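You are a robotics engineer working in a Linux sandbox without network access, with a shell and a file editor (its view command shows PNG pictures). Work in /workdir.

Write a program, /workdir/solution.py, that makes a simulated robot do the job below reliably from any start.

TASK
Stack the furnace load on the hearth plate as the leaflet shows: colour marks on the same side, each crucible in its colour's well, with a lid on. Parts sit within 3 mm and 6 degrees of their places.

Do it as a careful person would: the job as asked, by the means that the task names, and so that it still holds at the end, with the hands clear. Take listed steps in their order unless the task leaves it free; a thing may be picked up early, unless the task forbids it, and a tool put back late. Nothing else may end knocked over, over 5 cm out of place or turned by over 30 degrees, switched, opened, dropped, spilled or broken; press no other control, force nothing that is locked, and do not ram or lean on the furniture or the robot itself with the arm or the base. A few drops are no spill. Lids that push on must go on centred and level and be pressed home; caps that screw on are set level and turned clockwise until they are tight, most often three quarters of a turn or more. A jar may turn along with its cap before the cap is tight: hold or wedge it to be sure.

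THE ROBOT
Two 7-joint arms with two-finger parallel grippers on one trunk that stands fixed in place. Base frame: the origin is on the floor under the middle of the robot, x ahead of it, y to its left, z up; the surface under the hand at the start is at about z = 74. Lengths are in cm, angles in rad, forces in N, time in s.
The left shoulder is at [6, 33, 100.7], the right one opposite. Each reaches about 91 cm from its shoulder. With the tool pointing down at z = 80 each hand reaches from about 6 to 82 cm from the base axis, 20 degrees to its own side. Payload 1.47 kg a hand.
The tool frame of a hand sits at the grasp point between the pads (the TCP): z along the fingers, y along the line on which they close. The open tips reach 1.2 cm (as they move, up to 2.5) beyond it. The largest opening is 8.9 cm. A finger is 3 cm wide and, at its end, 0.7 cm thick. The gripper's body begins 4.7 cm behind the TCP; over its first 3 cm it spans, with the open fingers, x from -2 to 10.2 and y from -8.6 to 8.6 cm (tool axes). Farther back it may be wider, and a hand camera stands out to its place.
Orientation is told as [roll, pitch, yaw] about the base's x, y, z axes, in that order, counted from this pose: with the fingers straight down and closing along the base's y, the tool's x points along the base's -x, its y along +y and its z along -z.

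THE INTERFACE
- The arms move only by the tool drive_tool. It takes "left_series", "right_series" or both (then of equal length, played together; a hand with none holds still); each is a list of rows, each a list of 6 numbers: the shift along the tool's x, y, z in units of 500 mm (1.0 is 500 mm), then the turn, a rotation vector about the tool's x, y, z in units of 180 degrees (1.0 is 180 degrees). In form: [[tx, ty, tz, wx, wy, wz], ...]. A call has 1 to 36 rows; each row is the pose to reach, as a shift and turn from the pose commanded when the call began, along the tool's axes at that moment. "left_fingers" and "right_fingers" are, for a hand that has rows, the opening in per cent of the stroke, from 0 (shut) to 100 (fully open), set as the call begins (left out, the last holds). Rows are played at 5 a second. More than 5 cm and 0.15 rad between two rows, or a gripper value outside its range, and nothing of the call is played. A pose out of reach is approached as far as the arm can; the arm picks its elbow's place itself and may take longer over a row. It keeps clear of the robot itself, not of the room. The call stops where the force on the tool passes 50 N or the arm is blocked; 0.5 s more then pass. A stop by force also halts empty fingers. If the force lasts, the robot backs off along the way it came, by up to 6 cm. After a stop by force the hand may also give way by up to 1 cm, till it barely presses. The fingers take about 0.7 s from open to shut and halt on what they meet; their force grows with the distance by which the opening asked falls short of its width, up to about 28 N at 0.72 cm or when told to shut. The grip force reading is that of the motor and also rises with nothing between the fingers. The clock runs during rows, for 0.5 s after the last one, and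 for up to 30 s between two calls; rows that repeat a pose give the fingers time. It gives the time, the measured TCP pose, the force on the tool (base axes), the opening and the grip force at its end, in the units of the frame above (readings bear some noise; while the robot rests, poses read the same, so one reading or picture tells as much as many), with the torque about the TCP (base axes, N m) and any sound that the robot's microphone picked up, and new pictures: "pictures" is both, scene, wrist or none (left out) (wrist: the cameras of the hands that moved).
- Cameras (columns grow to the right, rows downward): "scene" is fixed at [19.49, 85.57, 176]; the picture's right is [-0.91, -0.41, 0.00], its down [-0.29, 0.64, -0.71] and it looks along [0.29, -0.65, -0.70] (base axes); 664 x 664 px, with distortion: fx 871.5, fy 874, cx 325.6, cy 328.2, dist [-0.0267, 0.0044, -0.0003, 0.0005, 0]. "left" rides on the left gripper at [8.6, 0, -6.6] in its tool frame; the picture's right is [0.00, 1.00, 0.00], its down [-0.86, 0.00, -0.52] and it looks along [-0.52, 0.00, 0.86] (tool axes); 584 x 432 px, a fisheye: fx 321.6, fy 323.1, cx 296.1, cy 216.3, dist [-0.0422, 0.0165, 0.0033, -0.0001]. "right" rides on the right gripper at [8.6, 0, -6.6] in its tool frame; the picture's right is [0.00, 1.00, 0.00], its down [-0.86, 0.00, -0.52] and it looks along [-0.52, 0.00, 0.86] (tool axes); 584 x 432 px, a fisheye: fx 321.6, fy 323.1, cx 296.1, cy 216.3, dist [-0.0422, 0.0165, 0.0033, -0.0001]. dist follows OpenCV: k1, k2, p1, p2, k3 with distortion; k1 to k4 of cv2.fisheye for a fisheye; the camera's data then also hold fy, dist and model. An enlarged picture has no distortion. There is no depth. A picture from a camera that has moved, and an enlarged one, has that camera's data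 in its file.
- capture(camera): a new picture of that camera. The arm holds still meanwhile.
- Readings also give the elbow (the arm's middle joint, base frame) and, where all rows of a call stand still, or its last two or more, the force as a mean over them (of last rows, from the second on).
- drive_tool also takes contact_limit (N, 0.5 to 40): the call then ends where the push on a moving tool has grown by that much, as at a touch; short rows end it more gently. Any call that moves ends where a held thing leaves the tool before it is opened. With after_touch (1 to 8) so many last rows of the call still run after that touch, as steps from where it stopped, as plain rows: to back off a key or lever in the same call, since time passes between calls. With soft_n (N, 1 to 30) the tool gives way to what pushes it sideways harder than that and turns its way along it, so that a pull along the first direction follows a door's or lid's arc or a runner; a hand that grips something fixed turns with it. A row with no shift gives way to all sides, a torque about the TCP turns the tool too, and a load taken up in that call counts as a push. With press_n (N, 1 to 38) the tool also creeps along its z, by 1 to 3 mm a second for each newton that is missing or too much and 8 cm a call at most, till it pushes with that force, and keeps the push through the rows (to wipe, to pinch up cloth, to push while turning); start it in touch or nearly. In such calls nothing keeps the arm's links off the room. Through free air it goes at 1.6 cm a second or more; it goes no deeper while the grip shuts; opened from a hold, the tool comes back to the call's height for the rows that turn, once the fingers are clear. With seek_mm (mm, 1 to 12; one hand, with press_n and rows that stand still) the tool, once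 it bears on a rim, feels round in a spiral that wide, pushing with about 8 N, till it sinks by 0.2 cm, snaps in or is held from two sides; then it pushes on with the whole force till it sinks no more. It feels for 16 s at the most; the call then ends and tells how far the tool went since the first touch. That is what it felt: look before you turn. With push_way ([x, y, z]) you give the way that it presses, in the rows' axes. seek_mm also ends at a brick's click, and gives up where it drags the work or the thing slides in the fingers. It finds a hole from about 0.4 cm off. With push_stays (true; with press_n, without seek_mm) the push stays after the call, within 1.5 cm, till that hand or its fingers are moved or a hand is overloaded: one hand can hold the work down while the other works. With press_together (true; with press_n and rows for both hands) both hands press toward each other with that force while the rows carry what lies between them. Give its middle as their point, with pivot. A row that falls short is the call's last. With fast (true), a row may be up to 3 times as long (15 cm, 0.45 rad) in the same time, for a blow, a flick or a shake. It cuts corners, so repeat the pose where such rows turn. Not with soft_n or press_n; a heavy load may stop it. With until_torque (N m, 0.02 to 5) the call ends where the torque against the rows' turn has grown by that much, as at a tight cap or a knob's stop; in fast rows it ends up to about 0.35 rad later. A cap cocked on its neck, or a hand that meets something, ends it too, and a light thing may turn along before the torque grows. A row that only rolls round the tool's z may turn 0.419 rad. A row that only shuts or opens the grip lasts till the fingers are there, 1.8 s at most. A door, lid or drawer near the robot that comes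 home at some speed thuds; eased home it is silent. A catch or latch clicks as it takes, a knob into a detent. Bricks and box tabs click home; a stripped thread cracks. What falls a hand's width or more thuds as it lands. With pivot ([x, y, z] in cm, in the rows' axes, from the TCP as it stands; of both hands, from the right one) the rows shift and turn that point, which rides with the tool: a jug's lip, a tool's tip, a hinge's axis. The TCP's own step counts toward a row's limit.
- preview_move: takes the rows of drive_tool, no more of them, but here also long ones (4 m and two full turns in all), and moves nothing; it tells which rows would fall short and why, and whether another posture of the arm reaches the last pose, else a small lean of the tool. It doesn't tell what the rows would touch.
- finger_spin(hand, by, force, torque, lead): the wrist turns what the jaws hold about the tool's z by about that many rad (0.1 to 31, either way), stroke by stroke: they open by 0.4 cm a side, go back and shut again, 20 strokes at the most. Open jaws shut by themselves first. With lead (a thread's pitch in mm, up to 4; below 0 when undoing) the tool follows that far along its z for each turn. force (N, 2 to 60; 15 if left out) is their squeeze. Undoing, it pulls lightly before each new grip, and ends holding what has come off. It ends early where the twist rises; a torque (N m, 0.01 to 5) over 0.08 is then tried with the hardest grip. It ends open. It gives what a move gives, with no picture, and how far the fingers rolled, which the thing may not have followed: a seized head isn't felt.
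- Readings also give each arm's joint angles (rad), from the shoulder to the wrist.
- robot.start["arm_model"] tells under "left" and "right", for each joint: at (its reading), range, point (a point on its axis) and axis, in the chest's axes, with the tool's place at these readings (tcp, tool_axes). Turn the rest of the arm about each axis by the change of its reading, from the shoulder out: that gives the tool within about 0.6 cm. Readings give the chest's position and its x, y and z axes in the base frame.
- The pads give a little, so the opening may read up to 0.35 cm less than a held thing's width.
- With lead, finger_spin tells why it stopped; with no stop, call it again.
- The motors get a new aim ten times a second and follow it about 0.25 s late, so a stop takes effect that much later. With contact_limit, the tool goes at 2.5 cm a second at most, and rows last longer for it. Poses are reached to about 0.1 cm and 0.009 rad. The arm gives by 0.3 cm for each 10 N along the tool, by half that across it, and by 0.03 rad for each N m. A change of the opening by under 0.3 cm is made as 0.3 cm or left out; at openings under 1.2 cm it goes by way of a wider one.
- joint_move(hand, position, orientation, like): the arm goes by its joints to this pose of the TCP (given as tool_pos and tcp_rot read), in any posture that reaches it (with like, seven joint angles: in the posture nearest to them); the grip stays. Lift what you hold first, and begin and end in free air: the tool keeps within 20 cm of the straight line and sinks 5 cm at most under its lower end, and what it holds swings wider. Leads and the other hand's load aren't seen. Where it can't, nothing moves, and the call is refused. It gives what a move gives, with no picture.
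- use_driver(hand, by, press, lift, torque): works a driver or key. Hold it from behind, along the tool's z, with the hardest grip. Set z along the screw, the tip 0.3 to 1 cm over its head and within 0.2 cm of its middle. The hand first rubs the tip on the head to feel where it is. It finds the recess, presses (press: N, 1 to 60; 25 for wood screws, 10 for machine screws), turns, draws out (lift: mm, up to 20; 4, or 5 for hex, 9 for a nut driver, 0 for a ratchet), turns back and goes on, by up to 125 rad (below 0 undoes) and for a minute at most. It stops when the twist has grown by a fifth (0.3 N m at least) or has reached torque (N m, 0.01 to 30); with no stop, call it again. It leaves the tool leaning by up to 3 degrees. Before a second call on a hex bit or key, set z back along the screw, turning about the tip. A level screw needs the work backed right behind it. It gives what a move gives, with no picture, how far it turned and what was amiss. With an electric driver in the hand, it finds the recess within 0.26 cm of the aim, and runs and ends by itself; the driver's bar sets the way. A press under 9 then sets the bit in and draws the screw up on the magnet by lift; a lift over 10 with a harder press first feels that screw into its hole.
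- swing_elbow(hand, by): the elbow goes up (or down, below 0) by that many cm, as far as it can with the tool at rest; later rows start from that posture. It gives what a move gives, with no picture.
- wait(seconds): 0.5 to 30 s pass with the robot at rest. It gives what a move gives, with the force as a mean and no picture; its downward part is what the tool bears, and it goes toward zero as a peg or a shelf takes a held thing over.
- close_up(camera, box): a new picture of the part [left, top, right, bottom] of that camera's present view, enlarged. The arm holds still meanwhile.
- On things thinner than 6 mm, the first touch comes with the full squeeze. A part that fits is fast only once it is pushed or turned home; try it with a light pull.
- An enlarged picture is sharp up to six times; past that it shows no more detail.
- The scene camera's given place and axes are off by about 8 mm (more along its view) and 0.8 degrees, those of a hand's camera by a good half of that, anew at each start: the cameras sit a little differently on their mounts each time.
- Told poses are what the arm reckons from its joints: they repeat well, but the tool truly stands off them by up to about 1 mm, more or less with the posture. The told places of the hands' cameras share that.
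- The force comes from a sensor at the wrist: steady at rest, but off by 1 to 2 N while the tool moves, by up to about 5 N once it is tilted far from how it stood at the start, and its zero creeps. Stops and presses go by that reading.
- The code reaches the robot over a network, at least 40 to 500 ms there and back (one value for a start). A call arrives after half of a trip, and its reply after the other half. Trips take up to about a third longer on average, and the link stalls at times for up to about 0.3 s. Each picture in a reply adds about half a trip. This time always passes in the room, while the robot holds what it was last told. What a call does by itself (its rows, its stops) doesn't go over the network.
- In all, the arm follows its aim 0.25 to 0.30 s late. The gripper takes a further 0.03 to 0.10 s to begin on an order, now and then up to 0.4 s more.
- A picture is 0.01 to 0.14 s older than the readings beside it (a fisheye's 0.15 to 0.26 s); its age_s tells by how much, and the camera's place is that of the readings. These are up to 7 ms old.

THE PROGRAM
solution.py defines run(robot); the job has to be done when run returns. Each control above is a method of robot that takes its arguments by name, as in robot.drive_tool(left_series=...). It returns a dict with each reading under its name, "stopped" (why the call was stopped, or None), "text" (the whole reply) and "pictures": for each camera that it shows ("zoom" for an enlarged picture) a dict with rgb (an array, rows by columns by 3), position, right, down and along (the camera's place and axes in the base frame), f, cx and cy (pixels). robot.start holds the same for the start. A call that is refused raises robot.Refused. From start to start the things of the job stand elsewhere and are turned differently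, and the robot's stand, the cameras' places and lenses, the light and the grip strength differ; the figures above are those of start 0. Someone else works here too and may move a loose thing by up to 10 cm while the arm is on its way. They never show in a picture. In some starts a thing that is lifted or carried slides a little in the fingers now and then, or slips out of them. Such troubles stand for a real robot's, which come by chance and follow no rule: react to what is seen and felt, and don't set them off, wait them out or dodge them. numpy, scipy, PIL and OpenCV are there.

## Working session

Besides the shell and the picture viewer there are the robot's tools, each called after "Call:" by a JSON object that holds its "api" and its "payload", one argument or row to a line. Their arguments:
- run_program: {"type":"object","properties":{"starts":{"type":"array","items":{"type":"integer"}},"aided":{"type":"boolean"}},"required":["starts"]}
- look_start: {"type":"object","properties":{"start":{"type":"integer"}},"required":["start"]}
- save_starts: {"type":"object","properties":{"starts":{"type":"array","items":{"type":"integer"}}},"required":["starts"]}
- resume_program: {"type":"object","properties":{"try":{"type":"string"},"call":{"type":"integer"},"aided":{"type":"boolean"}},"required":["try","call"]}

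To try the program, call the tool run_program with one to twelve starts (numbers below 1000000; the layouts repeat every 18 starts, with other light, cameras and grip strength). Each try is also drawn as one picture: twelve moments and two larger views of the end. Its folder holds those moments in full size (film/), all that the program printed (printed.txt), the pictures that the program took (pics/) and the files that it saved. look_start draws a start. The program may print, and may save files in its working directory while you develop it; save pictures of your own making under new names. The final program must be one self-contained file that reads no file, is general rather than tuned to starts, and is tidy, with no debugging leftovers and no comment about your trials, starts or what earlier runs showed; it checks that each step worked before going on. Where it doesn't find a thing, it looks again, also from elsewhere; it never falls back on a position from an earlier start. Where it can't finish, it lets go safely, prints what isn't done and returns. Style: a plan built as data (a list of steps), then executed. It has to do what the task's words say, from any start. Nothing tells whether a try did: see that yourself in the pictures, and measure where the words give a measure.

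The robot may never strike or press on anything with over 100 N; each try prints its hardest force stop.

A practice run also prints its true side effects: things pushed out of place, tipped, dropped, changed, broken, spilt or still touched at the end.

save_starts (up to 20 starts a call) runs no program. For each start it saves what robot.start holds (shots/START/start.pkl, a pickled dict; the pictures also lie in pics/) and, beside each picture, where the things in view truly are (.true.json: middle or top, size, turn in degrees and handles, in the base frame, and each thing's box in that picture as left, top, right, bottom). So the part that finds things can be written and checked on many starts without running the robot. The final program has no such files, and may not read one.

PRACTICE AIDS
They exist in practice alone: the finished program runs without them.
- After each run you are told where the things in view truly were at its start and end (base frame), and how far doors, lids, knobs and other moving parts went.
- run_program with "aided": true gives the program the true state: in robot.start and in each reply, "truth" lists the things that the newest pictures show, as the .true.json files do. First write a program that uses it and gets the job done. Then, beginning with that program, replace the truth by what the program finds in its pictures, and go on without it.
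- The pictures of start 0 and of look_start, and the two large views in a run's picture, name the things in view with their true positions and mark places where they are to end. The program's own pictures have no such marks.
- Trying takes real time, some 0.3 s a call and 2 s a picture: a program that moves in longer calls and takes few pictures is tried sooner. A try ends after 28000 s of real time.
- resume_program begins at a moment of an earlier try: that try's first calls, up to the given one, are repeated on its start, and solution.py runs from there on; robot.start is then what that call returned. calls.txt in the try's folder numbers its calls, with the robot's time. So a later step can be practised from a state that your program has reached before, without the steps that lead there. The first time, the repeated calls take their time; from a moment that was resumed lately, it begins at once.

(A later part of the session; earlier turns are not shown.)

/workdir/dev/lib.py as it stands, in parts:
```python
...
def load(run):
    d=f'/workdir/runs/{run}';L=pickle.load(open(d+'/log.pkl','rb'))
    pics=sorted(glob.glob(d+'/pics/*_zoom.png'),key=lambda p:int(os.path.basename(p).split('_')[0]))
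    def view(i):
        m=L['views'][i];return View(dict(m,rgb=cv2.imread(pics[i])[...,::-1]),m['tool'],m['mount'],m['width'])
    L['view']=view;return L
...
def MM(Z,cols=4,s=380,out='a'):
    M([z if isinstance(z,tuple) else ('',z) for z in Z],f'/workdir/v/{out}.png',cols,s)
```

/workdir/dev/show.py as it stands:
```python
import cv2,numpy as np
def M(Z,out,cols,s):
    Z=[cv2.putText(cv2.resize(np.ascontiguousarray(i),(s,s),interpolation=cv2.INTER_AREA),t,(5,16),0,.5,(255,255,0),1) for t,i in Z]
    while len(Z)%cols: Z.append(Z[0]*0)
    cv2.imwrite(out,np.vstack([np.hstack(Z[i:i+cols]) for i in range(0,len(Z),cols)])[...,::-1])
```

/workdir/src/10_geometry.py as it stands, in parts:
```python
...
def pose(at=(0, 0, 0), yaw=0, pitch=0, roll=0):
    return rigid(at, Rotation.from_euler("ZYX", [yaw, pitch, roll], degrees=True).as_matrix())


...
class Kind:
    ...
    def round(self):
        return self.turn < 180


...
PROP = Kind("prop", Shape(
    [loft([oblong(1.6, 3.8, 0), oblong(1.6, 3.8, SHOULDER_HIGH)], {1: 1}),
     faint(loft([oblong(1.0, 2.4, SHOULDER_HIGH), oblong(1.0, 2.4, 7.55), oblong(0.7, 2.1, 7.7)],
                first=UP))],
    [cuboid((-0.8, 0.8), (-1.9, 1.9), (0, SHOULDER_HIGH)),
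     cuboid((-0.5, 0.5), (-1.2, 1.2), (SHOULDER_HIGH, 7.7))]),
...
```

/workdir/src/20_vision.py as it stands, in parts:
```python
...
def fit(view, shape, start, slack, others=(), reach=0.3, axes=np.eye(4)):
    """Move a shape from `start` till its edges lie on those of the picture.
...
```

```bash
cd /workdir && cut -c1-220 runs/019_start0/out.txt | sed -n 25,70p; echo ------; cut -c1-220 runs/019_start1/out.txt | sed -n 25,100p
```

```text
 126.2    crucible green [58.88 30.96 74.23|-0.2 0.0 -0.0]
 126.2    lid None [53.13 27.76 74.57|-0.0 0.0 -0.0]
 126.2    ring None [65.17 37.16 74.48|-1.0 -8.0 14.1]
 126.2    prop None [69.87 -37.85 74.66|88.3 -0.0 -0.0]
 126.2    crucible yellow [64.80 -38.16 74.51|0.6 -11.3 -8.6]
 126.2    crucible orange [64.46 -31.20 74.21|0.1 0.0 0.0]
 126.2    crucible purple [58.19 -30.89 74.62|-0.0 0.0 -0.0]
 126.2    lid None [70.57 -31.45 74.61|0.0 -0.0 -0.0]
 126.2    lid None [57.90 -37.37 74.61|-0.2 -1.2 -8.1]
 126.2    lid None [53.85 14.27 74.61|0.2 -0.0 0.0]
 126.2 == STEP first prop
 126.2   grasp left True [70.83 30.82 74.58|89.4 -0.0 -0.0] tool [-1. -0.  0.] w 1.6 cost 1.8
 140.4   c47 left {'contact_limit': 4} [70.71, 30.75, 82.16] w 2.69 F [0.2, 0.1, 0.5]  
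 140.4     v16 measure prop [70.82 30.73 74.64|90.3 -0.0 -0.0] d [0.06 0.01 0.04] tool [0.14 0.04 7.52] s0.95 sh1.00
 140.4     v16 measure prop [70.79 30.73 74.61|90.3 -0.0 -0.0] d [0.36 0.01 0.41] tool [0.11 0.04 7.55] s0.94 sh1.00
 142.2   c49 left {'contact_limit': 4} [70.82, 30.74, 81.51] w 2.69 F [0.0, 0.0, 0.3]  
 143.8   c50 left {'left_fingers': 0.0} [70.81, 30.75, 81.51] w 1.6 F [0.1, 0.1, 0.5]  
 143.8 !! INJECT topple prop None [73.06 32.61 79.84|-80.2 0.0 50.0]
 155.2   c53 left {'contact_limit': 4} [73.08, 32.6, 79.84] w 1.6 F [0.6, 0.2, -1.1]  
 157.0   c54 left {'left_fingers': 78.65168539325842} [73.1, 32.62, 79.86] w 6.94 F [0.3, 0.2, -0.3]  
 166.0   v17 refresh gone black(66.0,25.5,t0) new black(65.5,24.7,t11) prop(72.2,32.4,t100)
 166.0 !! put injected
 166.0 == STEP first prop
 166.0   grasp right True [69.87 -37.85 74.66|88.3 -0.0 -0.0] tool [-2. -0.  0.] w 1.6 cost 3.4
 197.3   c64 right {'contact_limit': 4} [69.87, -37.85, 82.17] w 2.69 F [-0.5, -0.1, 0.6]  
 197.3     v19 measure prop [69.95 -37.85 74.68|87.3 0.0 -0.0] d [ 0.04 -0.01  0.07] tool [ 0.11 -0.02  7.49] s0.97 sh1.00
 197.3     v19 measure prop [69.92 -37.85 74.65|87.3 0.0 -0.0] d [ 0.35 -0.03  0.44] tool [ 0.08 -0.02  7.52] s0.95 sh1.00
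 199.1   c66 right {'contact_limit': 4} [69.9, -37.86, 81.56] w 2.69 F [-0.2, -0.5, 0.4]  
 200.8   c67 right {'right_fingers': 0.0} [69.93, -37.84, 81.64] w 1.6 F [-0.4, -0.7, 1.0]  
 206.7     v20 sight_load prop [56.56 8.23 83.84|86.8 0.2 0.2] d [ 0.   -0.01  0.01] tool [0.01 0.01 6.95] s0.95 sh0.76
 206.7     v20 sight_load prop [56.56 8.23 83.83|86.8 0.2 0.2] d [-0.   -0.01  0.35] tool [0.01 0.01 6.96] s0.96 sh0.76
 206.7     v20 sight_load prop [56.51 8.23 83.26|87.2 -0.0 0.7] d [-0.05 -0.01  0.14] tool [-0.04  0.01  7.53] s0.76 sh0.77
 206.7     v20 sight_load prop [56.49 8.23 83.22|87.2 -0.0 0.8] d [-0.07 -0.01  0.44] tool [-0.06  0.01  7.57] s0.78 sh0.77
 206.7     grip [0.01 0.01 6.96|-90.0 -0.2 0.1]
 206.7     v20 sight_base plate [55.95 -3.39 76.22|-93.3 0.0 0.0] d [ 0.02 -0.01  0.02] tool [ 0.05 11.65 14.57] s1.00 sh0.62
 211.2   c71 right {'contact_limit': 4} [56.64, 8.13, 84.12] w 1.6 F [-0.8, -0.2, -0.7]  
 211.2     v21 sight_load prop [56.64 8.16 77.22|86.9 -0.1 0.5] d [-0.05  0.    0.06] tool [-0.05  0.01  6.9 ] s0.99 sh0.76
 211.2     v21 sight_load prop [56.64 8.16 77.19|86.9 -0.1 0.3] d [-0.05  0.    0.38] tool [-0.05  0.01  6.93] s0.99 sh0.76
 211.2     v21 sight_load prop [56.77 8.15 76.43|87.2 -0.2 -1.1] d [ 0.08 -0.   -0.03] tool [0.08 0.01 7.69] s0.77 sh0.77
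 211.2     v21 sight_load prop [56.72 8.16 76.28|86.9 -0.1 -0.5] d [0.02 0.   0.17] tool [0.02 0.01 7.84] s0.76 sh0.78
 211.2     grip [-0.05 0.01 6.93|-90.1 -0.2 0.7]
 211.2     v21 sight_base plate [55.99 -3.36 76.19|-93.2 0.0 0.0] d [ 0.05  0.03 -0.03] tool [-0.06 11.55  7.88] s0.93 sh0.26
 215.4   c74 right {'contact_limit': 4} [56.6, 8.27, 82.44] w 1.6 F [-0.5, -0.2, 0.9] TOUCH 
 215.4   SHORT first prop [0.   0.06 0.12]
 216.9   c75 right {'right_fingers': 26.966292134831463} [56.6, 8.26, 82.44] w 2.43 F [-0.6, 0.0, 0.8]  
 218.3   SITS first prop True [-0.07 0.10 0.10|-180.0 -0.1 -0.1] s0.99 sh0.93
------
 137.0    crucible yellow [63.91 -41.85 74.10|-0.3 0.0 0.0]
 137.0    crucible orange [64.22 -35.38 74.09|-0.0 0.0 0.0]
 137.0    crucible blue [58.27 -28.63 74.46|-0.1 -0.0 -0.0]
 137.0    lid None [57.68 -41.42 74.45|0.1 0.0 0.0]
 137.0    lid None [70.64 -29.22 74.43|0.1 0.0 0.0]
 137.0    lid None [64.43 -28.94 74.45|-0.1 -0.0 0.0]
 137.0    lid None [70.35 -35.59 74.44|-0.0 0.0 0.0]
 137.0    lid None [53.31 15.88 74.44|-0.1 -0.0 0.0]
 137.0 == STEP first prop
 137.0   grasp left True [70.94 25.84 74.50|89.4 0.0 -0.0] tool [-1. -0. -0.] w 1.6 cost 1.8
 152.5   c47 left {'contact_limit': 4} [70.79, 25.69, 82.07] w 2.67 F [0.2, 0.4, 0.2]  
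 152.5     v16 measure prop [70.85 25.71 74.60|90.3 -0.0 -0.0] d [ 0.1  -0.    0.14] tool [ 0.09 -0.02  7.47] s0.98 sh1.00
 152.5     v16 measure prop [70.82 25.71 74.57|90.3 -0.0 -0.0] d [0.4  0.   0.51] tool [ 0.06 -0.02  7.5 ] s0.94 sh1.00
 155.0   c49 left {'contact_limit': 4} [70.79, 25.72, 81.45] w 2.67 F [-0.1, 0.3, 0.0]  
 157.1   c50 left {'left_fingers': 0.0} [70.8, 25.72, 81.48] w 1.59 F [0.0, 0.2, -0.1]  
 157.1 !! INJECT topple prop None [72.75 26.68 79.71|29.7 0.0 -50.0]
 168.1   c53 left {'contact_limit': 4} [72.81, 26.63, 80.26] w 1.59 F [0.4, 0.0, -0.1] TOUCH 
 170.1   c54 left {'left_fingers': 78.65168539325842} [72.79, 26.62, 80.22] w 6.96 F [0.2, -0.4, -0.7]  
 176.2 !! put injected
 176.2 == STEP first prop
 176.2   grasp right True [69.78 -42.12 74.13|88.0 0.0 0.0] tool [-2.  0. -0.] w 1.6 cost 3.4
 198.5   unwind left [-78.  18.  55. 100. -16.  70.  11.]
 201.6    -> [-31.  11.   1. 100.  -0.  68.  -0.] [52.04 59.87 98.20|30.1 -0.2 0.0]
 213.6   c63 right {'contact_limit': 4} [69.6, -41.98, 81.97] w 2.67 F [0.4, 0.1, 0.0]  
 213.6     v19 measure prop [69.64 -41.99 74.46|87.2 0.0 0.0] d [-0.   -0.01 -0.  ] tool [0.04 0.01 7.51] s0.98 sh1.00
 213.6     v19 measure prop [69.63 -41.99 74.44|87.2 0.0 -0.0] d [ 0.32 -0.02  0.38] tool [0.03 0.01 7.53] s0.96 sh1.00
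 216.1   c65 right {'contact_limit': 4} [69.61, -41.99, 81.37] w 2.67 F [0.0, -0.2, -0.1]  
 217.9   c66 right {'right_fingers': 0.0} [69.62, -41.99, 81.4] w 1.59 F [0.2, -0.1, 0.2]  
 224.5     v20 sight_load prop [57.34 4.27 83.76|86.0 0.4 -0.2] d [0.03 0.01 0.04] tool [0.03 0.   6.9 ] s0.98 sh0.77
 224.5     v20 sight_load prop [57.31 4.28 83.64|85.9 0.4 -0.0] d [-0.    0.01  0.27] tool [0.   0.   7.02] s0.87 sh0.77
 224.5     v20 sight_load prop [57.28 4.28 83.57|85.9 0.4 0.3] d [-0.04  0.01  0.55] tool [-0.03  0.    7.09] s0.87 sh0.77
 224.5     v20 sight_load prop [57.26 4.28 82.99|86.4 0.1 0.4] d [-0.06  0.01  0.32] tool [-0.05  0.01  7.67] s0.81 sh0.77
 224.5     grip [0.03 0.00 6.90|-90.3 -0.4 -0.0]
 224.5     v20 sight_base plate [56.52 -7.32 76.03|-94.5 -0.0 0.0] d [ 0.07 -0.   -0.04] tool [ 0.05 11.63 14.63] s1.00 sh0.62
 229.6   c70 right {'contact_limit': 4} [57.46, 4.16, 83.88] w 1.59 F [0.3, 0.0, -0.8]  
 229.6     v21 sight_load prop [57.40 4.23 77.02|85.6 -0.2 0.9] d [-0.07  0.01  0.04] tool [-0.04 -0.    6.86] s0.99 sh0.77
 229.6     v21 sight_load prop [57.41 4.23 77.00|85.6 -0.2 0.8] d [-0.07  0.01  0.37] tool [-0.04 -0.    6.88] s0.98 sh0.77
 229.6     v21 sight_load prop [57.58 4.22 76.22|85.6 -0.2 -0.9] d [ 0.1  -0.01 -0.06] tool [0.13 0.01 7.66] s0.88 sh0.77
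 229.6     v21 sight_load prop [57.47 4.23 76.01|85.2 -0.0 0.1] d [-0.    0.01  0.08] tool [0.03 0.01 7.87] s0.81 sh0.77
 229.6     grip [-0.04 -0.00 6.86|-90.4 -0.3 0.8]
 229.6     v21 sight_base plate [56.52 -7.36 76.02|-94.4 -0.0 0.0] d [ 0.   -0.03 -0.01] tool [ 0.05 11.63  7.75] s0.87 sh0.27
 234.8   c73 right {'contact_limit': 4} [57.4, 4.17, 82.22] w 1.59 F [0.4, -0.1, -0.2] TOUCH 
 234.8   SHORT first prop [ 0.04 -0.    0.14]
 236.6   c74 right {'right_fingers': 26.85393258426966} [57.4, 4.17, 82.22] w 2.44 F [0.3, -0.3, 0.0]  
 238.3   SITS first prop True [-0.00 0.10 0.15|180.0 0.0 -0.0] s0.98 sh0.93
 238.3 == STEP second prop
 241.3   v23 refresh gone black(58.1,23.4,t12) new black(58.6,24.1,t0)
 279.5   unwind right [ 16.  18. -53. 100.  16.  70. -11.]
 281.8    -> [-31.  12.   0. 100.   0.  68.  -0.] [51.91 -60.09 98.14|-30.3 0.1 0.1]
 284.8   v25 refresh gone pink(64.9,25.9,t0) new pink(65.1,25.4,t0)
 338.1   v27 refresh gone new prop(75.4,22.4,t90)
 338.1   grasp left False [75.39 22.35 75.28|69.1 90.0 -50.9] tool [-60. -60.   0.] w 3.8 cost 28.9
 355.8   grasp left False [75.09 21.98 76.18|-57.3 84.1 -175.1] tool [-63. -66.   1.] w 3.8 cost 28.7
 361.6   c94 left {'left_fingers': 55.0561797752809} [71.75, 28.41, 86.85] w 4.87 F [0.3, -0.8, -0.2]  
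 369.0   c96 left {'contact_limit': 4} [71.7, 28.31, 77.91] w 4.87 F [0.3, -1.1, 0.2]  
 369.0     v30 measure prop [75.12 21.95 76.19|-57.3 84.1 -175.1] d [0.   0.08 0.22] tool [ 1.4  -0.04  7.29] s0.70 sh1.00
 369.0     v30 measure prop [75.12 21.93 76.09|-57.5 84.1 -175.1] d [-0.08  0.23  0.52] tool [ 1.32 -0.04  7.35] s0.61 sh1.00
 371.8   c98 left {'contact_limit': 4} [71.71, 28.34, 77.61] w 4.87 F [0.4, -1.1, 1.1] TOUCH 
 373.6   c99 left {'left_fingers': 0.0} [71.74, 28.39, 77.66] w 3.92 F [0.0, -1.4, 2.7]  
 373.6 !! set aside
 386.3   c102 left {'contact_limit': 4} [44.34, -8.62, 82.16] w 3.92 F [0.1, 0.2, -0.6]  
 388.7   c103 left {'contact_limit': 4} [44.37, -8.59, 81.25] w 3.92 F [0.6, -0.5, -0.1] TOUCH 
 390.9   c104 left {'left_fingers': 53.03370786516854} [44.36, -8.59, 81.25] w 4.73 F [0.1, -0.1, 0.1]  
 392.6   grasp right True [44.55 -6.40 74.16|85.4 0.0 0.1] tool [-5.  0. -0.] w 1.6 cost 1.3
 400.9   unwind left [-66.  15.  40. 100. -10.  69.   7.]
 402.9    -> [-35.  12.   5. 100.  -1.  68.   1.] [51.91 60.03 97.99|30.1 0.2 0.1]
 413.6   c113 right {'contact_limit': 4} [44.63, -6.57, 81.81] w 2.67 F [0.4, 0.2, -0.1]  
 413.6     v32 measure prop [44.55 -6.48 74.13|79.7 0.0 0.0] d [-0.26  0.1  -0.33] tool [-0.08 -0.05  7.68] s0.98 sh1.00
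 413.6     v32 measure prop [44.53 -6.48 74.11|79.7 0.0 0.0] d [0.06 0.05 0.05] tool [-0.1  -0.05  7.7 ] s0.99 sh1.00
 416.0   c115 right {'contact_limit': 4} [44.58, -6.43, 81.01] w 2.67 F [0.4, -0.2, -0.1]  
 417.8   c116 right {'right_fingers': 0.0} [44.58, -6.44, 81.02] w 1.59 F [0.1, 0.0, -0.2]  
 422.4     v33 sight_load prop [55.57 -18.95 84.55|85.5 0.6 0.6] d [-0.05 -0.02  0.05] tool [-0.08  0.01  6.86] s0.99 sh0.77
 422.4     v33 sight_load prop [55.63 -18.96 84.17|85.8 0.5 -0.1] d [ 0.01 -0.04  0.02] tool [-0.01  0.02  7.24] s0.87 sh0.78
 422.4     v33 sight_load prop [55.54 -18.96 83.99|85.9 0.4 0.8] d [-0.07 -0.03  0.19] tool [-0.1   0.02  7.42] s0.85 sh0.78
 422.4     v33 sight_load prop [55.58 -18.96 83.80|85.9 0.2 0.3] d [-0.04 -0.03  0.34] tool [-0.06  0.02  7.61] s0.77 sh0.77
 422.4     grip [-0.08 0.01 6.86|-90.1 -0.5 0.5]
```

View /workdir/runs/019_start1/film.png

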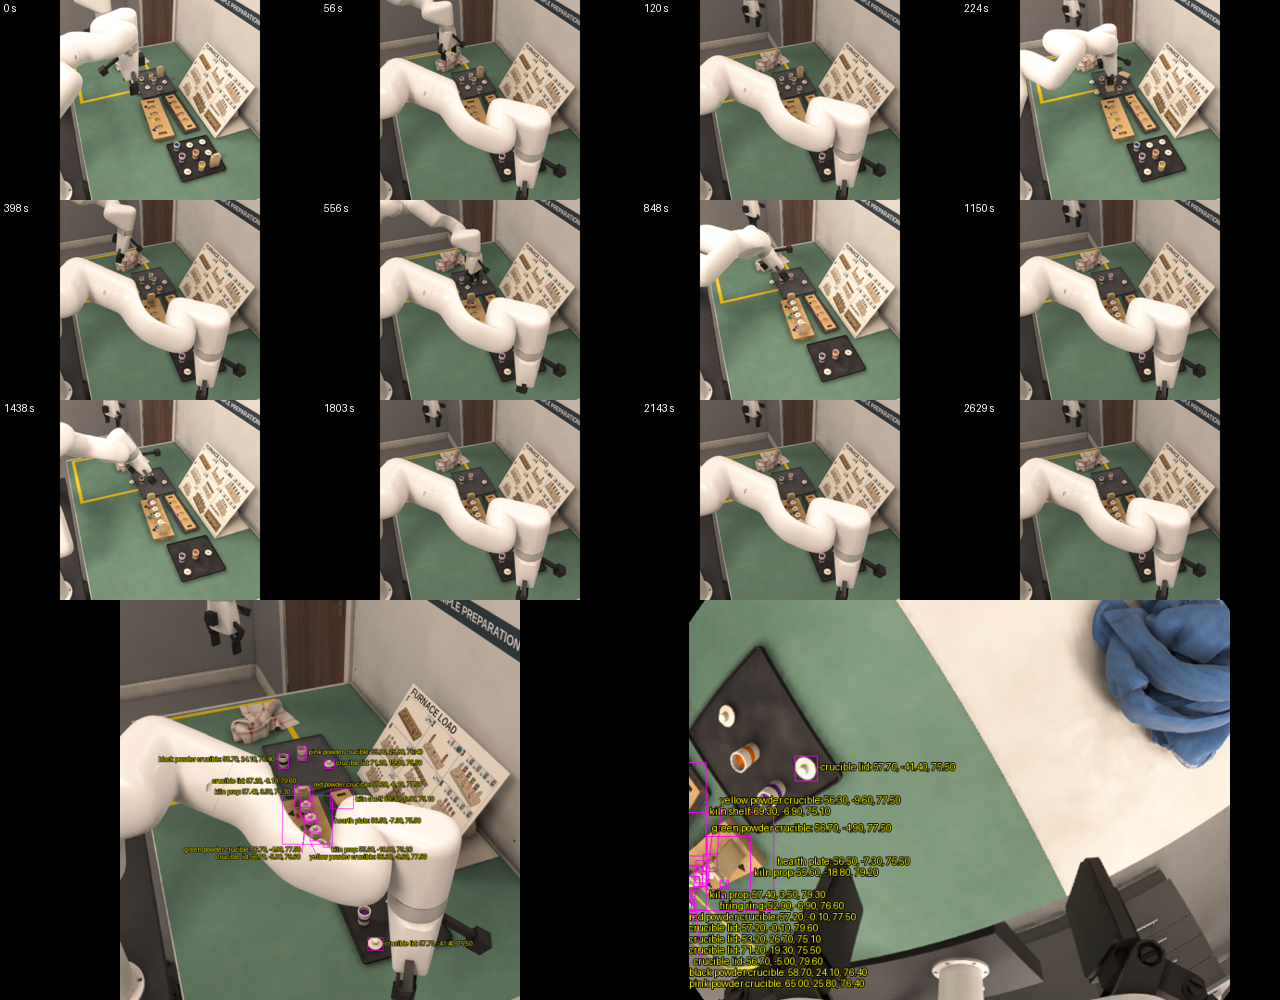

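```bash
cd /workdir && grep -v "sight_load\|measure" runs/019_start1/out.txt | cut -c1-200 | sed -n 62,190p
```

```text
 284.8   v25 refresh gone pink(64.9,25.9,t0) new pink(65.1,25.4,t0)
 338.1   v27 refresh gone new prop(75.4,22.4,t90)
 338.1   grasp left False [75.39 22.35 75.28|69.1 90.0 -50.9] tool [-60. -60.   0.] w 3.8 cost 28.9
 355.8   grasp left False [75.09 21.98 76.18|-57.3 84.1 -175.1] tool [-63. -66.   1.] w 3.8 cost 28.7
 361.6   c94 left {'left_fingers': 55.0561797752809} [71.75, 28.41, 86.85] w 4.87 F [0.3, -0.8, -0.2]  
 369.0   c96 left {'contact_limit': 4} [71.7, 28.31, 77.91] w 4.87 F [0.3, -1.1, 0.2]  
 371.8   c98 left {'contact_limit': 4} [71.71, 28.34, 77.61] w 4.87 F [0.4, -1.1, 1.1] TOUCH 
 373.6   c99 left {'left_fingers': 0.0} [71.74, 28.39, 77.66] w 3.92 F [0.0, -1.4, 2.7]  
 373.6 !! set aside
 386.3   c102 left {'contact_limit': 4} [44.34, -8.62, 82.16] w 3.92 F [0.1, 0.2, -0.6]  
 388.7   c103 left {'contact_limit': 4} [44.37, -8.59, 81.25] w 3.92 F [0.6, -0.5, -0.1] TOUCH 
 390.9   c104 left {'left_fingers': 53.03370786516854} [44.36, -8.59, 81.25] w 4.73 F [0.1, -0.1, 0.1]  
 392.6   grasp right True [44.55 -6.40 74.16|85.4 0.0 0.1] tool [-5.  0. -0.] w 1.6 cost 1.3
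 400.9   unwind left [-66.  15.  40. 100. -10.  69.   7.]
 402.9    -> [-35.  12.   5. 100.  -1.  68.   1.] [51.91 60.03 97.99|30.1 0.2 0.1]
 413.6   c113 right {'contact_limit': 4} [44.63, -6.57, 81.81] w 2.67 F [0.4, 0.2, -0.1]  
 416.0   c115 right {'contact_limit': 4} [44.58, -6.43, 81.01] w 2.67 F [0.4, -0.2, -0.1]  
 417.8   c116 right {'right_fingers': 0.0} [44.58, -6.44, 81.02] w 1.59 F [0.1, 0.0, -0.2]  
 422.4     grip [-0.08 0.01 6.86|-90.1 -0.5 0.5]
 422.4     v33 sight_base plate [56.38 -7.32 76.02|-94.5 -0.0 0.0] d [-0.14  0.04 -0.  ] tool [ -0.19 -11.66  15.37] s1.00 sh0.63
 427.9   c120 right {'contact_limit': 4} [55.46, -18.91, 83.87] w 1.59 F [0.4, -0.4, -1.2]  
 427.9     grip [-0.08 0.01 6.86|-90.2 -0.5 0.6]
 427.9     v34 sight_base plate [56.40 -7.28 76.03|-94.7 -0.0 0.0] d [0.02 0.04 0.02] tool [ -0.08 -11.64   7.87] s0.86 sh0.28
 433.0   c123 right {'contact_limit': 4} [55.49, -18.86, 82.22] w 1.59 F [0.0, -0.2, 0.4] TOUCH 
 433.0   SHORT second prop [0.02 0.03 0.12]
 434.8   c124 right {'right_fingers': 26.85393258426966} [55.49, -18.86, 82.22] w 2.44 F [0.4, -0.1, 0.0]  
 436.5   SITS second prop True [-0.02 0.10 0.09|179.8 -0.0 0.0] s0.97 sh0.93
 436.5 == STEP firing ring
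 436.5   grasp left True [65.02 31.89 74.46|-0.2 -0.0 0.0] tool [-0. -0.  0.] w 2.0 cost 2.7
 455.9   c130 left {'contact_limit': 4} [64.99, 31.86, 77.89] w 3.13 F [0.1, -0.3, 0.1]  
 458.5   c132 left {'contact_limit': 4} [65.01, 31.89, 77.19] w 3.13 F [-0.2, 0.1, 0.9]  
 460.6   c133 left {'left_fingers': 0.0} [65.01, 31.88, 77.2] w 2.0 F [0.0, 0.0, 0.7]  
 466.8     grip [-0.00 -0.01 2.64|-0.2 -0.2 -0.3]
 466.8     v38 sight_base plate [56.50 -7.32 76.12|-94.5 0.0 -0.0] d [ 0.1  -0.04  0.08] tool [ 3.07 -1.68 11.1 ] s0.93 sh0.75
 472.0   c137 left {'contact_limit': 4} [53.07, -7.12, 80.5] w 2.0 F [0.0, 0.0, 0.2]  
 472.0     grip [-0.00 -0.01 2.64|-0.2 -0.4 -0.3]
 472.0     v39 sight_base plate [56.51 -7.31 76.14|-94.5 -0.0 0.0] d [0.01 0.01 0.02] tool [ 2.94 -1.77  4.37] s0.80 sh0.38
 476.4   c140 left {'contact_limit': 4} [52.94, -7.07, 79.25] w 2.0 F [-0.3, 0.1, 0.8] TOUCH 
 479.9   c141 left {'press_n': 6, 'soft_n': 1} [52.91, -6.99, 78.78] w 2.0 F [-0.8, 0.1, 6.4]  
 479.9   SHORT firing ring [-0.09  0.06  0.  ]
 482.1   c142 left {'left_fingers': 31.46067415730337} [52.9, -6.98, 78.78] w 2.81 F [-0.1, 0.2, 0.4]  
 483.8   SITS firing ring True [-0.08 -0.08 0.00|59.7 0.6 -0.0] s0.91 sh0.88
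 483.8 == STEP red crucible
 483.8   grasp left True [65.46 11.94 74.48|-0.1 -0.0 0.0] tool [-15.  -0.   0.] w 2.7 cost 1.3
 497.3   c148 left {'contact_limit': 4} [65.32, 11.99, 79.39] w 3.8 F [0.0, 0.0, 0.2]  
 497.3 !! put the part is not between the fingers
 497.3 == STEP red crucible
 497.3   grasp left True [65.37 11.95 74.57|-0.5 -0.0 0.0] tool [-45.   0.   0.] w 2.7 cost 3.3
 504.9   v43 refresh gone red(65.4,11.9,t0) new red(70.3,12.5,t0)
 504.9   grasp left True [70.33 12.47 74.51|0.6 -0.0 0.0] tool [-14.  -0.   0.] w 2.7 cost 1.5
 518.6   c155 left {'contact_limit': 4} [70.32, 12.48, 79.41] w 3.8 F [-0.1, 0.1, 0.3]  
 521.2   c157 left {'contact_limit': 4} [70.28, 12.48, 78.65] w 3.8 F [0.4, 0.0, 0.5]  
 523.3   c158 left {'left_fingers': 0.0} [70.3, 12.48, 78.68] w 2.67 F [0.4, -0.1, 0.5]  
 528.5     grip [0.03 -0.01 4.16|-15.1 0.1 0.0]
 528.5     v46 sight_base plate [56.50 -7.34 76.12|-94.6 0.0 -0.0] d [-0.01 -0.03 -0.02] tool [ 7.01  1.89 12.66] s0.96 sh0.55
 534.1   c162 left {'contact_limit': 4} [57.04, -0.17, 81.25] w 2.67 F [0.1, -0.2, -0.3]  
 534.1     grip [0.03 -0.02 4.16|-15.1 0.0 0.1]
 534.1     v47 sight_base plate [56.50 -7.33 76.10|-94.6 0.0 0.0] d [ 0.01  0.02 -0.02] tool [6.95 1.82 5.14] s0.95 sh0.23
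 538.9   c165 left {'contact_limit': 4} [57.12, -0.1, 79.8] w 2.67 F [-0.1, 0.5, 0.7] TOUCH 
 538.9   SHORT red crucible [0.06 0.02 0.04]
 540.7   c166 left {'left_fingers': 38.98876404494382} [57.12, -0.1, 79.8] w 3.45 F [0.2, 0.3, 0.0]  
 542.4   SITS red crucible True [0.01 0.10 0.04|30.0 -0.0 0.0] s0.96 sh0.85
 542.4 == STEP green crucible
 542.4   grasp left True [65.17 21.15 74.44|-1.4 -0.0 -0.0] tool [-61.  -0.   0.] w 2.7 cost 2.9
 556.0   c172 left {'contact_limit': 4} [65.28, 21.04, 79.42] w 3.77 F [0.0, -0.2, 0.2]  
 558.5   c174 left {'contact_limit': 4} [65.31, 21.07, 78.67] w 3.77 F [0.3, -0.1, 0.2]  
 560.4   c175 left {'left_fingers': 0.0} [65.3, 21.06, 78.69] w 2.73 F [0.0, -0.3, 0.7]  
 566.5     grip [-0.02 0.03 4.29|-59.8 -0.5 -0.5]
 566.5     v51 sight_base plate [56.49 -7.34 76.13|-94.7 0.0 -0.0] d [-0.01 -0.02  0.03] tool [ 2.08 -1.25 12.61] s0.91 sh0.65
 572.0   c179 left {'contact_limit': 4} [56.62, -4.95, 81.44] w 2.73 F [0.0, 0.1, -0.3]  
 572.0     grip [-0.02 0.03 4.29|-59.8 -0.6 -0.5]
 572.0     v52 sight_base plate [56.50 -7.31 76.15|-94.6 0.0 -0.0] d [0.01 0.04 0.02] tool [ 2.03 -1.19  5.29] s0.74 sh0.33
 577.0   c182 left {'contact_limit': 4} [56.66, -4.97, 79.94] w 2.73 F [0.1, -0.3, 0.6] TOUCH 
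 577.0   SHORT green crucible [ 0.   -0.04 -0.  ]
 578.8   c183 left {'left_fingers': 39.662921348314605} [56.66, -4.97, 79.94] w 3.6 F [0.0, -0.2, 0.4]  
 580.5   SITS green crucible True [0.03 -0.02 0.02|30.1 -0.0 0.1] s0.94 sh0.85
 580.5 == STEP yellow crucible
 580.5   grasp right True [63.80 -41.65 74.11|-0.1 0.0 -0.0] tool [-15.   0.  -0.] w 2.7 cost 3.0
 601.5   c191 right {'contact_limit': 4} [63.88, -41.71, 79.21] w 3.83 F [0.1, -0.4, -0.2]  
 604.1   c193 right {'contact_limit': 4} [63.8, -41.67, 78.6] w 3.83 F [0.4, -0.2, -0.1]  
 606.2   c194 right {'right_fingers': 0.0} [63.81, -41.68, 78.62] w 2.64 F [0.2, -0.4, -0.1]  
 611.9     grip [0.09 -0.02 4.70|-15.1 1.6 -0.5]
 611.9     v56 sight_base plate [56.39 -7.33 76.05|-94.5 -0.0 0.0] d [-0.12 -0.02 -0.1 ] tool [ 1.99 -1.21 12.8 ] s0.94 sh0.45
 618.9   c199 right {'contact_limit': 4} [56.2, -9.69, 81.75] w 2.64 F [0.3, -0.3, -0.4]  
 618.9     grip [0.11 -0.02 4.69|-15.0 1.8 -0.6]
 618.9     v57 sight_base plate [56.38 -7.32 76.07|-94.4 -0.0 -0.0] d [-0.01  0.    0.02] tool [ 2.24 -1.17  5.61] s0.79 sh0.20
 623.8   c202 right {'contact_limit': 4} [56.29, -9.69, 80.2] w 2.64 F [0.5, -0.1, -0.1] TOUCH 
 623.8   SHORT yellow crucible [ 0.04  0.01 -0.06]
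 625.7   c203 right {'right_fingers': 38.65168539325843} [56.29, -9.7, 80.2] w 3.45 F [0.0, -0.5, -0.3]  
 627.3   SITS yellow crucible True [-0.10 0.10 0.02|164.6 -0.1 -0.0] s0.97 sh0.85
 627.3 == STEP blue crucible
 627.3   grasp right True [58.15 -28.45 74.13|0.9 -0.0 -0.0] tool [ 1. -0. -0.] w 2.7 cost 1.4
 641.8   c209 right {'contact_limit': 4} [58.31, -28.59, 79.39] w 3.77 F [0.1, -0.2, -0.1]  
 644.3   c211 right {'contact_limit': 4} [58.28, -28.57, 78.69] w 3.77 F [0.2, -0.3, -0.1]  
 646.2   c212 right {'right_fingers': 0.0} [58.29, -28.56, 78.65] w 2.73 F [0.5, -0.2, 0.8]  
 651.6     grip [-0.07 -0.06 4.20|0.2 -0.4 0.5]
 651.6     v61 sight_base plate [56.36 -7.34 76.04|-94.5 0.0 -0.0] d [-0.02 -0.02 -0.03] tool [ 6.85 -1.94 12.8 ] s0.91 sh0.38
 657.2   c216 right {'contact_limit': 4} [55.84, -14.5, 81.22] w 2.73 F [0.1, -0.1, -0.4]  
 657.2     grip [-0.07 -0.06 4.20|0.2 -0.4 0.6]
 657.2     v62 sight_base plate [56.35 -7.36 76.01|-94.5 -0.0 -0.0] d [-0.01 -0.02 -0.03] tool [ 6.89 -1.91  5.23] s0.96 sh0.17
 662.1   c219 right {'contact_limit': 4} [55.85, -14.47, 79.74] w 2.73 F [0.2, -0.6, 0.2] TOUCH 
 662.1   SHORT blue crucible [0.02 0.04 0.04]
 664.0   c220 right {'right_fingers': 39.662921348314605} [55.85, -14.47, 79.74] w 3.6 F [0.4, -0.3, -0.2]  
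 665.6   SITS blue crucible True [-0.08 0.04 0.07|165.1 -0.1 0.1] s0.98 sh0.85
 665.6 == STEP lid of the red crucible
 665.6   grasp right True [53.31 15.85 74.07|-0.3 -0.0 -0.0] tool [45. -0. -0.] w 1.2 cost 1.2
 672.0   v64 refresh gone black(58.4,24.1,t0) new black(58.7,24.0,t0)
 679.4   c226 right {'contact_limit': 4} [53.34, 15.89, 78.36] w 2.87 F [0.2, -0.4, -0.1]  
 681.9   c228 right {'contact_limit': 4} [53.33, 15.9, 77.68] w 2.87 F [0.3, -0.3, 0.0]  
 683.7   c229 right {'right_fingers': 0.0} [53.32, 15.91, 77.7] w 1.19 F [-0.2, -0.5, 0.1]  
 688.3     grip [0.00 -0.01 3.65|44.9 0.4 0.3]
 688.3     v66 sight_base crucible [57.08 -0.27 75.54|-64.5 0.0 -0.0] d [ 0.07 -0.07  0.03] tool [ 0.13  0.02 12.63] s0.69 sh0.85
 692.4   c233 right {'contact_limit': 4} [57.12, -0.22, 83.73] w 1.19 F [0.2, -0.5, 0.0]  
 692.4     grip [-0.01 -0.03 3.67|44.9 0.5 0.4]
 692.4     v67 sight_base crucible [57.09 -0.19 75.54|-64.5 0.0 -0.0] d [0.01 0.08 0.  ] tool [ 0.06 -0.08  8.19] s0.53 sh0.53
 697.5   c236 right {'contact_limit': 4} [57.25, -0.14, 82.2] w 1.19 F [0.1, -0.4, 0.4] TOUCH 
 697.5   SHORT lid of the red crucible [0.11 0.03 0.01]
 699.4   c237 right {'right_fingers': 22.359550561797754} [57.25, -0.14, 82.2] w 2.03 F [0.0, -0.3, 0.1]  
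 701.0   SITS lid of the red crucible True [0.03 0.05 -0.07|75.1 -1.0 1.3] s0.78 sh1.00
 701.0 == STEP lid of the green crucible
 701.0   grasp left True [60.19 17.78 74.35|-0.3 0.0 0.0] tool [-15.   0.   0.] w 1.2 cost 1.7
 718.2   c243 left {'contact_limit': 4} [59.96, 17.83, 78.71] w 2.87 F [-0.3, 0.4, 0.2]  
 720.7   c245 left {'contact_limit': 4} [60.08, 17.79, 78.05] w 2.87 F [-0.1, 0.2, 0.3]  
 722.8   c246 left {'left_fingers': 0.0} [60.09, 17.81, 78.09] w 1.19 F [0.1, 0.3, 0.9]  
 728.0     grip [0.03 0.00 3.62|-15.2 -0.2 -0.3]
 728.0     v71 sight_base crucible [56.63 -4.91 75.57|-64.4 -0.0 0.0] d [0.1  0.08 0.06] tool [-0.03 -0.15 12.52] s0.93 sh0.85
 732.1   c250 left {'contact_limit': 4} [56.57, -4.85, 83.75] w 1.19 F [0.0, 0.1, 0.5]  
 732.1     grip [0.03 -0.00 3.62|-15.2 -0.1 -0.3]
 732.1     v72 sight_base crucible [56.67 -4.94 75.62|-64.5 -0.0 0.0] d [ 0.04 -0.03  0.05] tool [ 0.09 -0.05  8.13] s0.90 sh0.60
```

```bash
cd /workdir && grep -v "sight_load\|measure" runs/019_start1/out.txt | cut -c1-200 | sed -n '191,$p' | grep -v "^ *[0-9.]* *c[0-9]" | head -60; python - <<'E'
import sys; sys.path.insert(0,'dev')
from lib import *
L=load('019_start1')
print([(i,v['who']) for i,v in enumerate(L['views'])][44:90])
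E
```

```text
 737.3   SHORT lid of the green crucible [ 0.05 -0.04 -0.05]
 740.8   SITS lid of the green crucible True [0.05 -0.00 -0.03|-0.2 -0.3 -0.1] s0.98 sh1.00
 740.8 == STEP lid of the yellow crucible
 740.8   grasp right True [64.54 -28.89 74.43|-0.1 -0.0 -0.0] tool [-0. -0. -0.] w 1.2 cost 1.6
 770.6     grip [0.08 -0.02 3.64|0.1 0.1 -0.2]
 770.6     v76 sight_base crucible [56.28 -9.68 75.56|70.2 0.0 -0.0] d [ 0.01 -0.02  0.05] tool [ 0.1   0.04 12.55] s0.98 sh0.85
 774.6     grip [0.07 -0.02 3.65|0.1 0.2 -0.2]
 774.6     v77 sight_base crucible [56.27 -9.68 75.56|70.2 0.0 0.0] d [-0.01 -0.    0.  ] tool [ 0.05 -0.02  8.21] s0.93 sh0.59
 779.7   SHORT lid of the yellow crucible [ 0.06  0.03 -0.06]
 783.2   SITS lid of the yellow crucible True [0.11 -0.03 -0.04|0.2 -1.2 0.2] s0.99 sh1.00
 783.2 == STEP lid of the blue crucible
 783.2   grasp right True [70.66 -29.21 74.42|0.6 -0.0 -0.0] tool [ 1. -0. -0.] w 1.2 cost 1.6
 805.5     grip [-0.07 -0.02 3.64|0.1 -0.2 0.1]
 805.5     v81 sight_base crucible [55.80 -14.46 75.56|70.6 0.0 -0.0] d [-0.04  0.    0.05] tool [-0.08 -0.06 12.73] s0.94 sh0.85
 809.6     grip [-0.07 -0.04 3.65|0.1 -0.2 0.1]
 809.6     v82 sight_base crucible [55.84 -14.46 75.54|70.6 0.0 0.0] d [ 0.04 -0.   -0.02] tool [-0.06  0.02  8.24] s0.98 sh0.59
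 814.5   SHORT lid of the blue crucible [ 0.04  0.04 -0.08]
 818.2   SITS lid of the blue crucible True [0.07 -0.07 -0.07|-15.2 0.0 0.4] s0.95 sh1.00
 818.2 == SURVEY
 827.9   SITS first prop False [0.38 0.38 0.00|-178.7 2.1 -1.5] s0.51 sh0.76
 827.9 !! confirm first prop
 830.7   SITS first prop False [0.15 0.24 0.08|-179.0 -0.9 0.8] s0.56 sh0.91
 835.0   SITS first prop False [0.32 -0.08 0.05|179.3 0.9 4.3] s0.47 sh0.83
 835.0 !! confirm the first prop does not sit right
 835.0 !! survey the first prop does not sit right
 835.0 == STEP first prop
 835.0   grasp right True [57.24 3.92 75.25|84.8 0.9 4.3] tool [85.  1.  4.] w 3.8 cost 1.9
 838.2   v88 refresh gone prop(57.2,3.9,t4) new
 982.7   v96 refresh gone black(58.7,23.9,t0) new black(58.8,24.1,t0)
1026.2   v98 refresh gone pink(65.3,26.0,t0) new pink(65.1,25.7,t0)
1071.3   unwind right [-62.  14.  35. 100.  -8.  69.   5.]
1073.4    -> [-25.  12.  -6. 100.   2.  68.  -2.] [52.04 -60.05 98.15|-29.7 0.1 0.3]
1077.1 !! put the part was not found
1077.1 == STEP first prop
1233.2   unwind right [-63.  14.  36. 100.  -8.  68.   6.]
1235.1    -> [-30.  12.  -0. 100.   0.  68.  -1.] [51.98 -59.97 98.06|-30.0 0.0 0.2]
1285.4   v110 refresh gone black(58.8,24.2,t0) new black(58.6,23.9,t0)
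1332.8 !! put the part was not found
1332.8 == STEP first prop
1393.7   v115 refresh gone pink(65.0,25.9,t0) black(58.6,24.2,t0) new pink(65.1,25.8,t0) black(59.0,23.9,t0)
1453.9   unwind right [-93.  37.  81.  98. -38.  79.  25.]
1456.7    -> [-32.  12.   1. 100.   0.  69.  -0.] [52.03 -60.02 97.99|-30.1 0.4 0.3]
1585.8 !! put the part was not found
1585.8 == STEP first prop
1599.9   v125 refresh gone pink(65.0,25.6,t0) new pink(65.0,25.8,t0)
1638.6   v127 refresh gone black(58.6,24.2,t0) new black(59.0,23.9,t0)
1736.7   unwind right [-62.  14.  35. 100.  -9.  69.   6.]
1738.5    -> [-34.  12.   5. 100.  -1.  68.   0.] [52.00 -60.01 97.96|-29.8 0.2 -0.1]
1833.5   v136 refresh gone pink(65.1,25.4,t0) new pink(64.9,25.9,t0)
1833.5 !! put the part was not found
1833.5 == STEP first prop
1894.4   v139 refresh gone black(58.6,24.2,t0) new black(59.0,23.8,t0)
1951.6   unwind right [-63.  14.  37. 100.  -9.  69.   6.]
1953.7    -> [-25.  12.  -6. 100.   2.  68.  -2.] [52.00 -59.94 98.06|-29.7 0.0 0.4]
2002.6   v144 refresh gone black(59.0,23.6,t7) new black(58.8,24.2,t0)
2040.7   v146 refresh gone black(58.8,24.2,t0) new black(58.7,23.7,t0)
2086.5 !! put the part was not found
2086.5 == STEP first prop
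2146.3   v151 refresh gone black(58.6,24.2,t0) new black(58.8,24.0,t0)
2255.8   unwind right [-62.  14.  35. 100.  -8.  68.   5.]
[(44, 'approach'), (45, 'pick'), (46, 'lower'), (47, 'lower'), (48, 'put'), (49, 'approach'), (50, 'pick'), (51, 'lower'), (52, 'lower'), (53, 'put'), (54, 'approach'), (55, 'pick'), (56, 'lower'), (57, 'lower'), (58, 'put'), (59, 'approach'), (60, 'pick'), (61, 'lower'), (62, 'lower'), (63, 'put'), (64, 'approach'), (65, 'pick'), (66, 'lower'), (67, 'lower'), (68, 'put'), (69, 'approach'), (70, 'pick'), (71, 'lower'), (72, 'lower'), (73, 'put'), (74, 'approach'), (75, 'pick'), (76, 'lower'), (77, 'lower'), (78, 'put'), (79, 'approach'), (80, 'pick'), (81, 'lower'), (82, 'lower'), (83, 'put'), (84, 'look_at'), (85, 'look_at'), (86, 'look_at'), (87, 'look_at'), (88, 'approach'), (89, 'look_at')]
```

```bash
cd /workdir && python - <<'E'
import sys; sys.path.insert(0,'dev')
from lib import *
L=load('019_start1')
MM([(str(i),L['view'](i).image.clip(0,255).astype(np.uint8)) for i in (46,47,48,51,66,67,68,71,72,85,86,87)],4,380)
E
```

```text
(no output)
```

View /workdir/v/a.png

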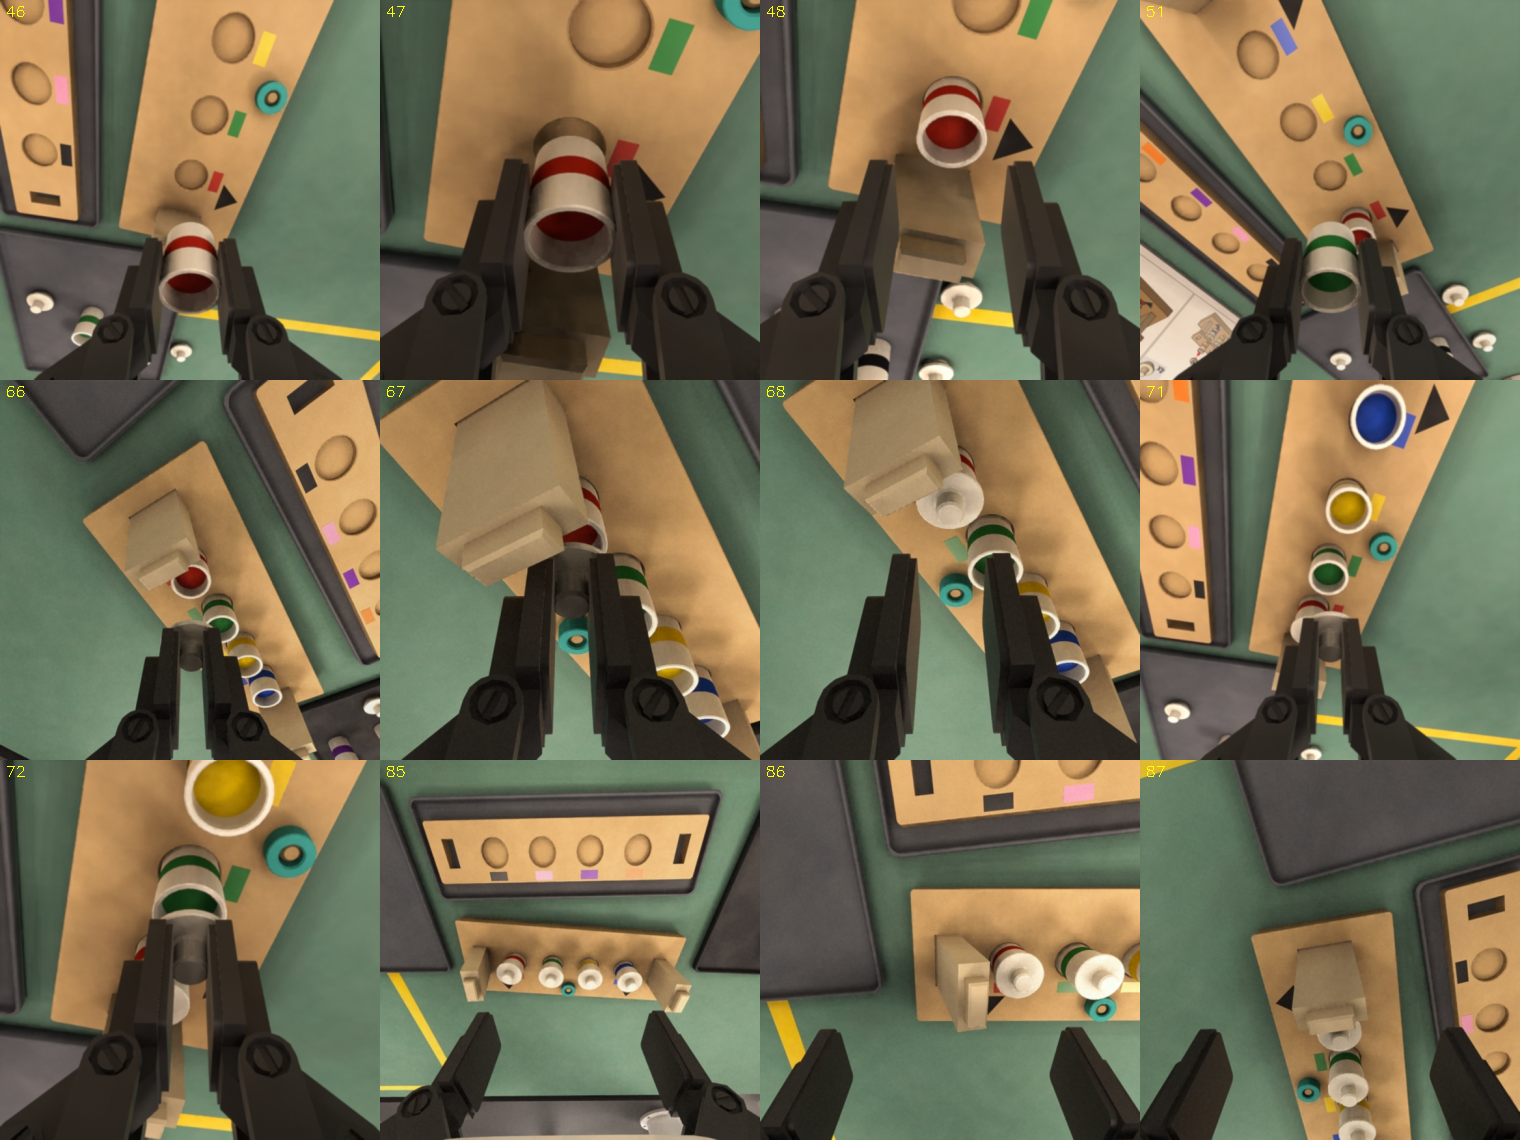

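```bash
cd /workdir && python - <<'E'
import sys; sys.path.insert(0,'dev')
from lib import *
L=load('019_start1')
seat=pose((57.42,4.24,75.25),85.5)
for i in (22,33,38,39,40,46,47,48,51,56,61,64,66,67,68,71,76,81,84,85,86,87,88):
    v=L['view'](i)
    fs=[fit(v,PROP.shape,seat@pose(pitch=p),(.3,.3,.15,5,8,3)) for p in (-16,-12,-8,-4,0,4,8,12,16)]
    f=max(fs,key=lambda f:f.support)
    m=inv(seat)@f.pose
    print(i,round(f.support,2),round(f.share,2),m[:3,3],Rotation.from_matrix(m[:3,:3]).as_euler('ZYX',degrees=True))
for i in range(228,240):
    n,k,r=L['calls'][i-1]
    print(i,n,{a:b for a,b in k.items() if 'series' not in a},r.get('right_tool_pos'),r.get('right_contact_force'),r.get('right_wrist_torque'))
E
```

```text
22 0.88 1.0 [-0.021  0.076  0.14 ] [ 0.025 -0.045  1.384]
33 0.0 0.0 [0. 0. 0.] [ -0. -16.  -0.]
38 0.83 0.78 [ 0.135 -0.034  0.238] [ -0.622 -13.616  -0.232]
39 0.0 0.0 [0. 0. 0.] [ -0. -16.  -0.]
40 0.0 0.0 [0. 0. 0.] [ -0. -16.  -0.]
46 0.6 0.77 [ 0.04  -0.01  -0.007] [ 0.174 -8.355 -1.304]
47 0.63 0.47 [ 0.135 -0.043  0.166] [  0.38  -12.626  -0.538]
48 0.82 0.65 [ 0.145 -0.069  0.228] [ -0.227 -12.512  -0.097]
51 0.73 0.29 [ 0.101 -0.039  0.009] [ 0.334 11.075  4.414]
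56 0.98 0.37 [0.188 0.378 0.055] [  0.027 -12.989   2.174]
61 0.0 0.0 [0. 0. 0.] [ -0. -16.  -0.]
64 0.86 0.7 [ 0.208 -0.126  0.15 ] [ -0.068 -15.578  -0.294]
66 0.89 1.0 [-0.044  0.064  0.182] [ -0.266 -11.772   0.608]
67 0.83 0.95 [-0.008  0.062  0.179] [ -0.152 -11.533   0.574]
68 0.94 0.86 [0.007 0.054 0.174] [ -0.106 -11.868   0.438]
71 0.56 0.34 [ 0.164 -0.03  -0.031] [  0.732 -10.641  -1.119]
76 0.0 0.0 [0. 0. 0.] [ -0. -16.  -0.]
81 0.0 0.0 [0. 0. 0.] [ -0. -16.  -0.]
84 0.87 1.0 [-0.161  0.07  -0.046] [ 0.429 -8.683  0.276]
85 0.87 1.0 [0.072 0.001 0.129] [ -0.04  -12.172  -0.278]
86 0.9 1.0 [0.136 0.002 0.146] [ -0.002 -12.591   0.125]
87 0.94 1.0 [-0.017  0.002  0.213] [ -0.01  -11.292   0.078]
88 0.89 1.0 [-0.187  0.033  0.168] [ -0.231 -10.33    0.355]
228 drive_tool {'contact_limit': 4} [53.33, 15.9, 77.68] [0.3, -0.3, 0.0] [0.05, 0.04, 0.0]
229 drive_tool {'right_fingers': 0.0} [53.32, 15.91, 77.7] [-0.2, -0.5, 0.1] [0.07, -0.02, 0.0]
230 drive_tool {} [53.3, 15.93, 88.16] [0.0, -0.3, -0.3] [0.05, -0.01, 0.0]
231 drive_tool {} [56.99, -0.25, 88.17] [0.3, -0.3, -0.4] [0.05, 0.04, 0.0]
232 close_up {'camera': 'right', 'box': [120, 30, 472, 370]} None None None
233 drive_tool {'contact_limit': 4} [57.12, -0.22, 83.73] [0.2, -0.5, 0.0] [0.08, 0.02, 0.0]
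234 close_up {'camera': 'right', 'box': [166, 130, 426, 390]} None None None
235 drive_tool {} [57.17, -0.13, 83.23] [0.1, -0.2, 0.0] [0.04, 0.0, 0.0]
236 drive_tool {'contact_limit': 4} [57.25, -0.14, 82.2] [0.1, -0.4, 0.4] [0.05, 0.01, 0.0]
237 drive_tool {'right_fingers': 22.359550561797754} [57.25, -0.14, 82.2] [0.0, -0.3, 0.1] [0.04, -0.01, 0.0]
238 drive_tool {} [57.24, -0.19, 87.16] [0.4, -0.4, -0.1] [0.06, 0.04, 0.0]
239 close_up {'camera': 'right', 'box': [166, 130, 426, 390]} None None None
```

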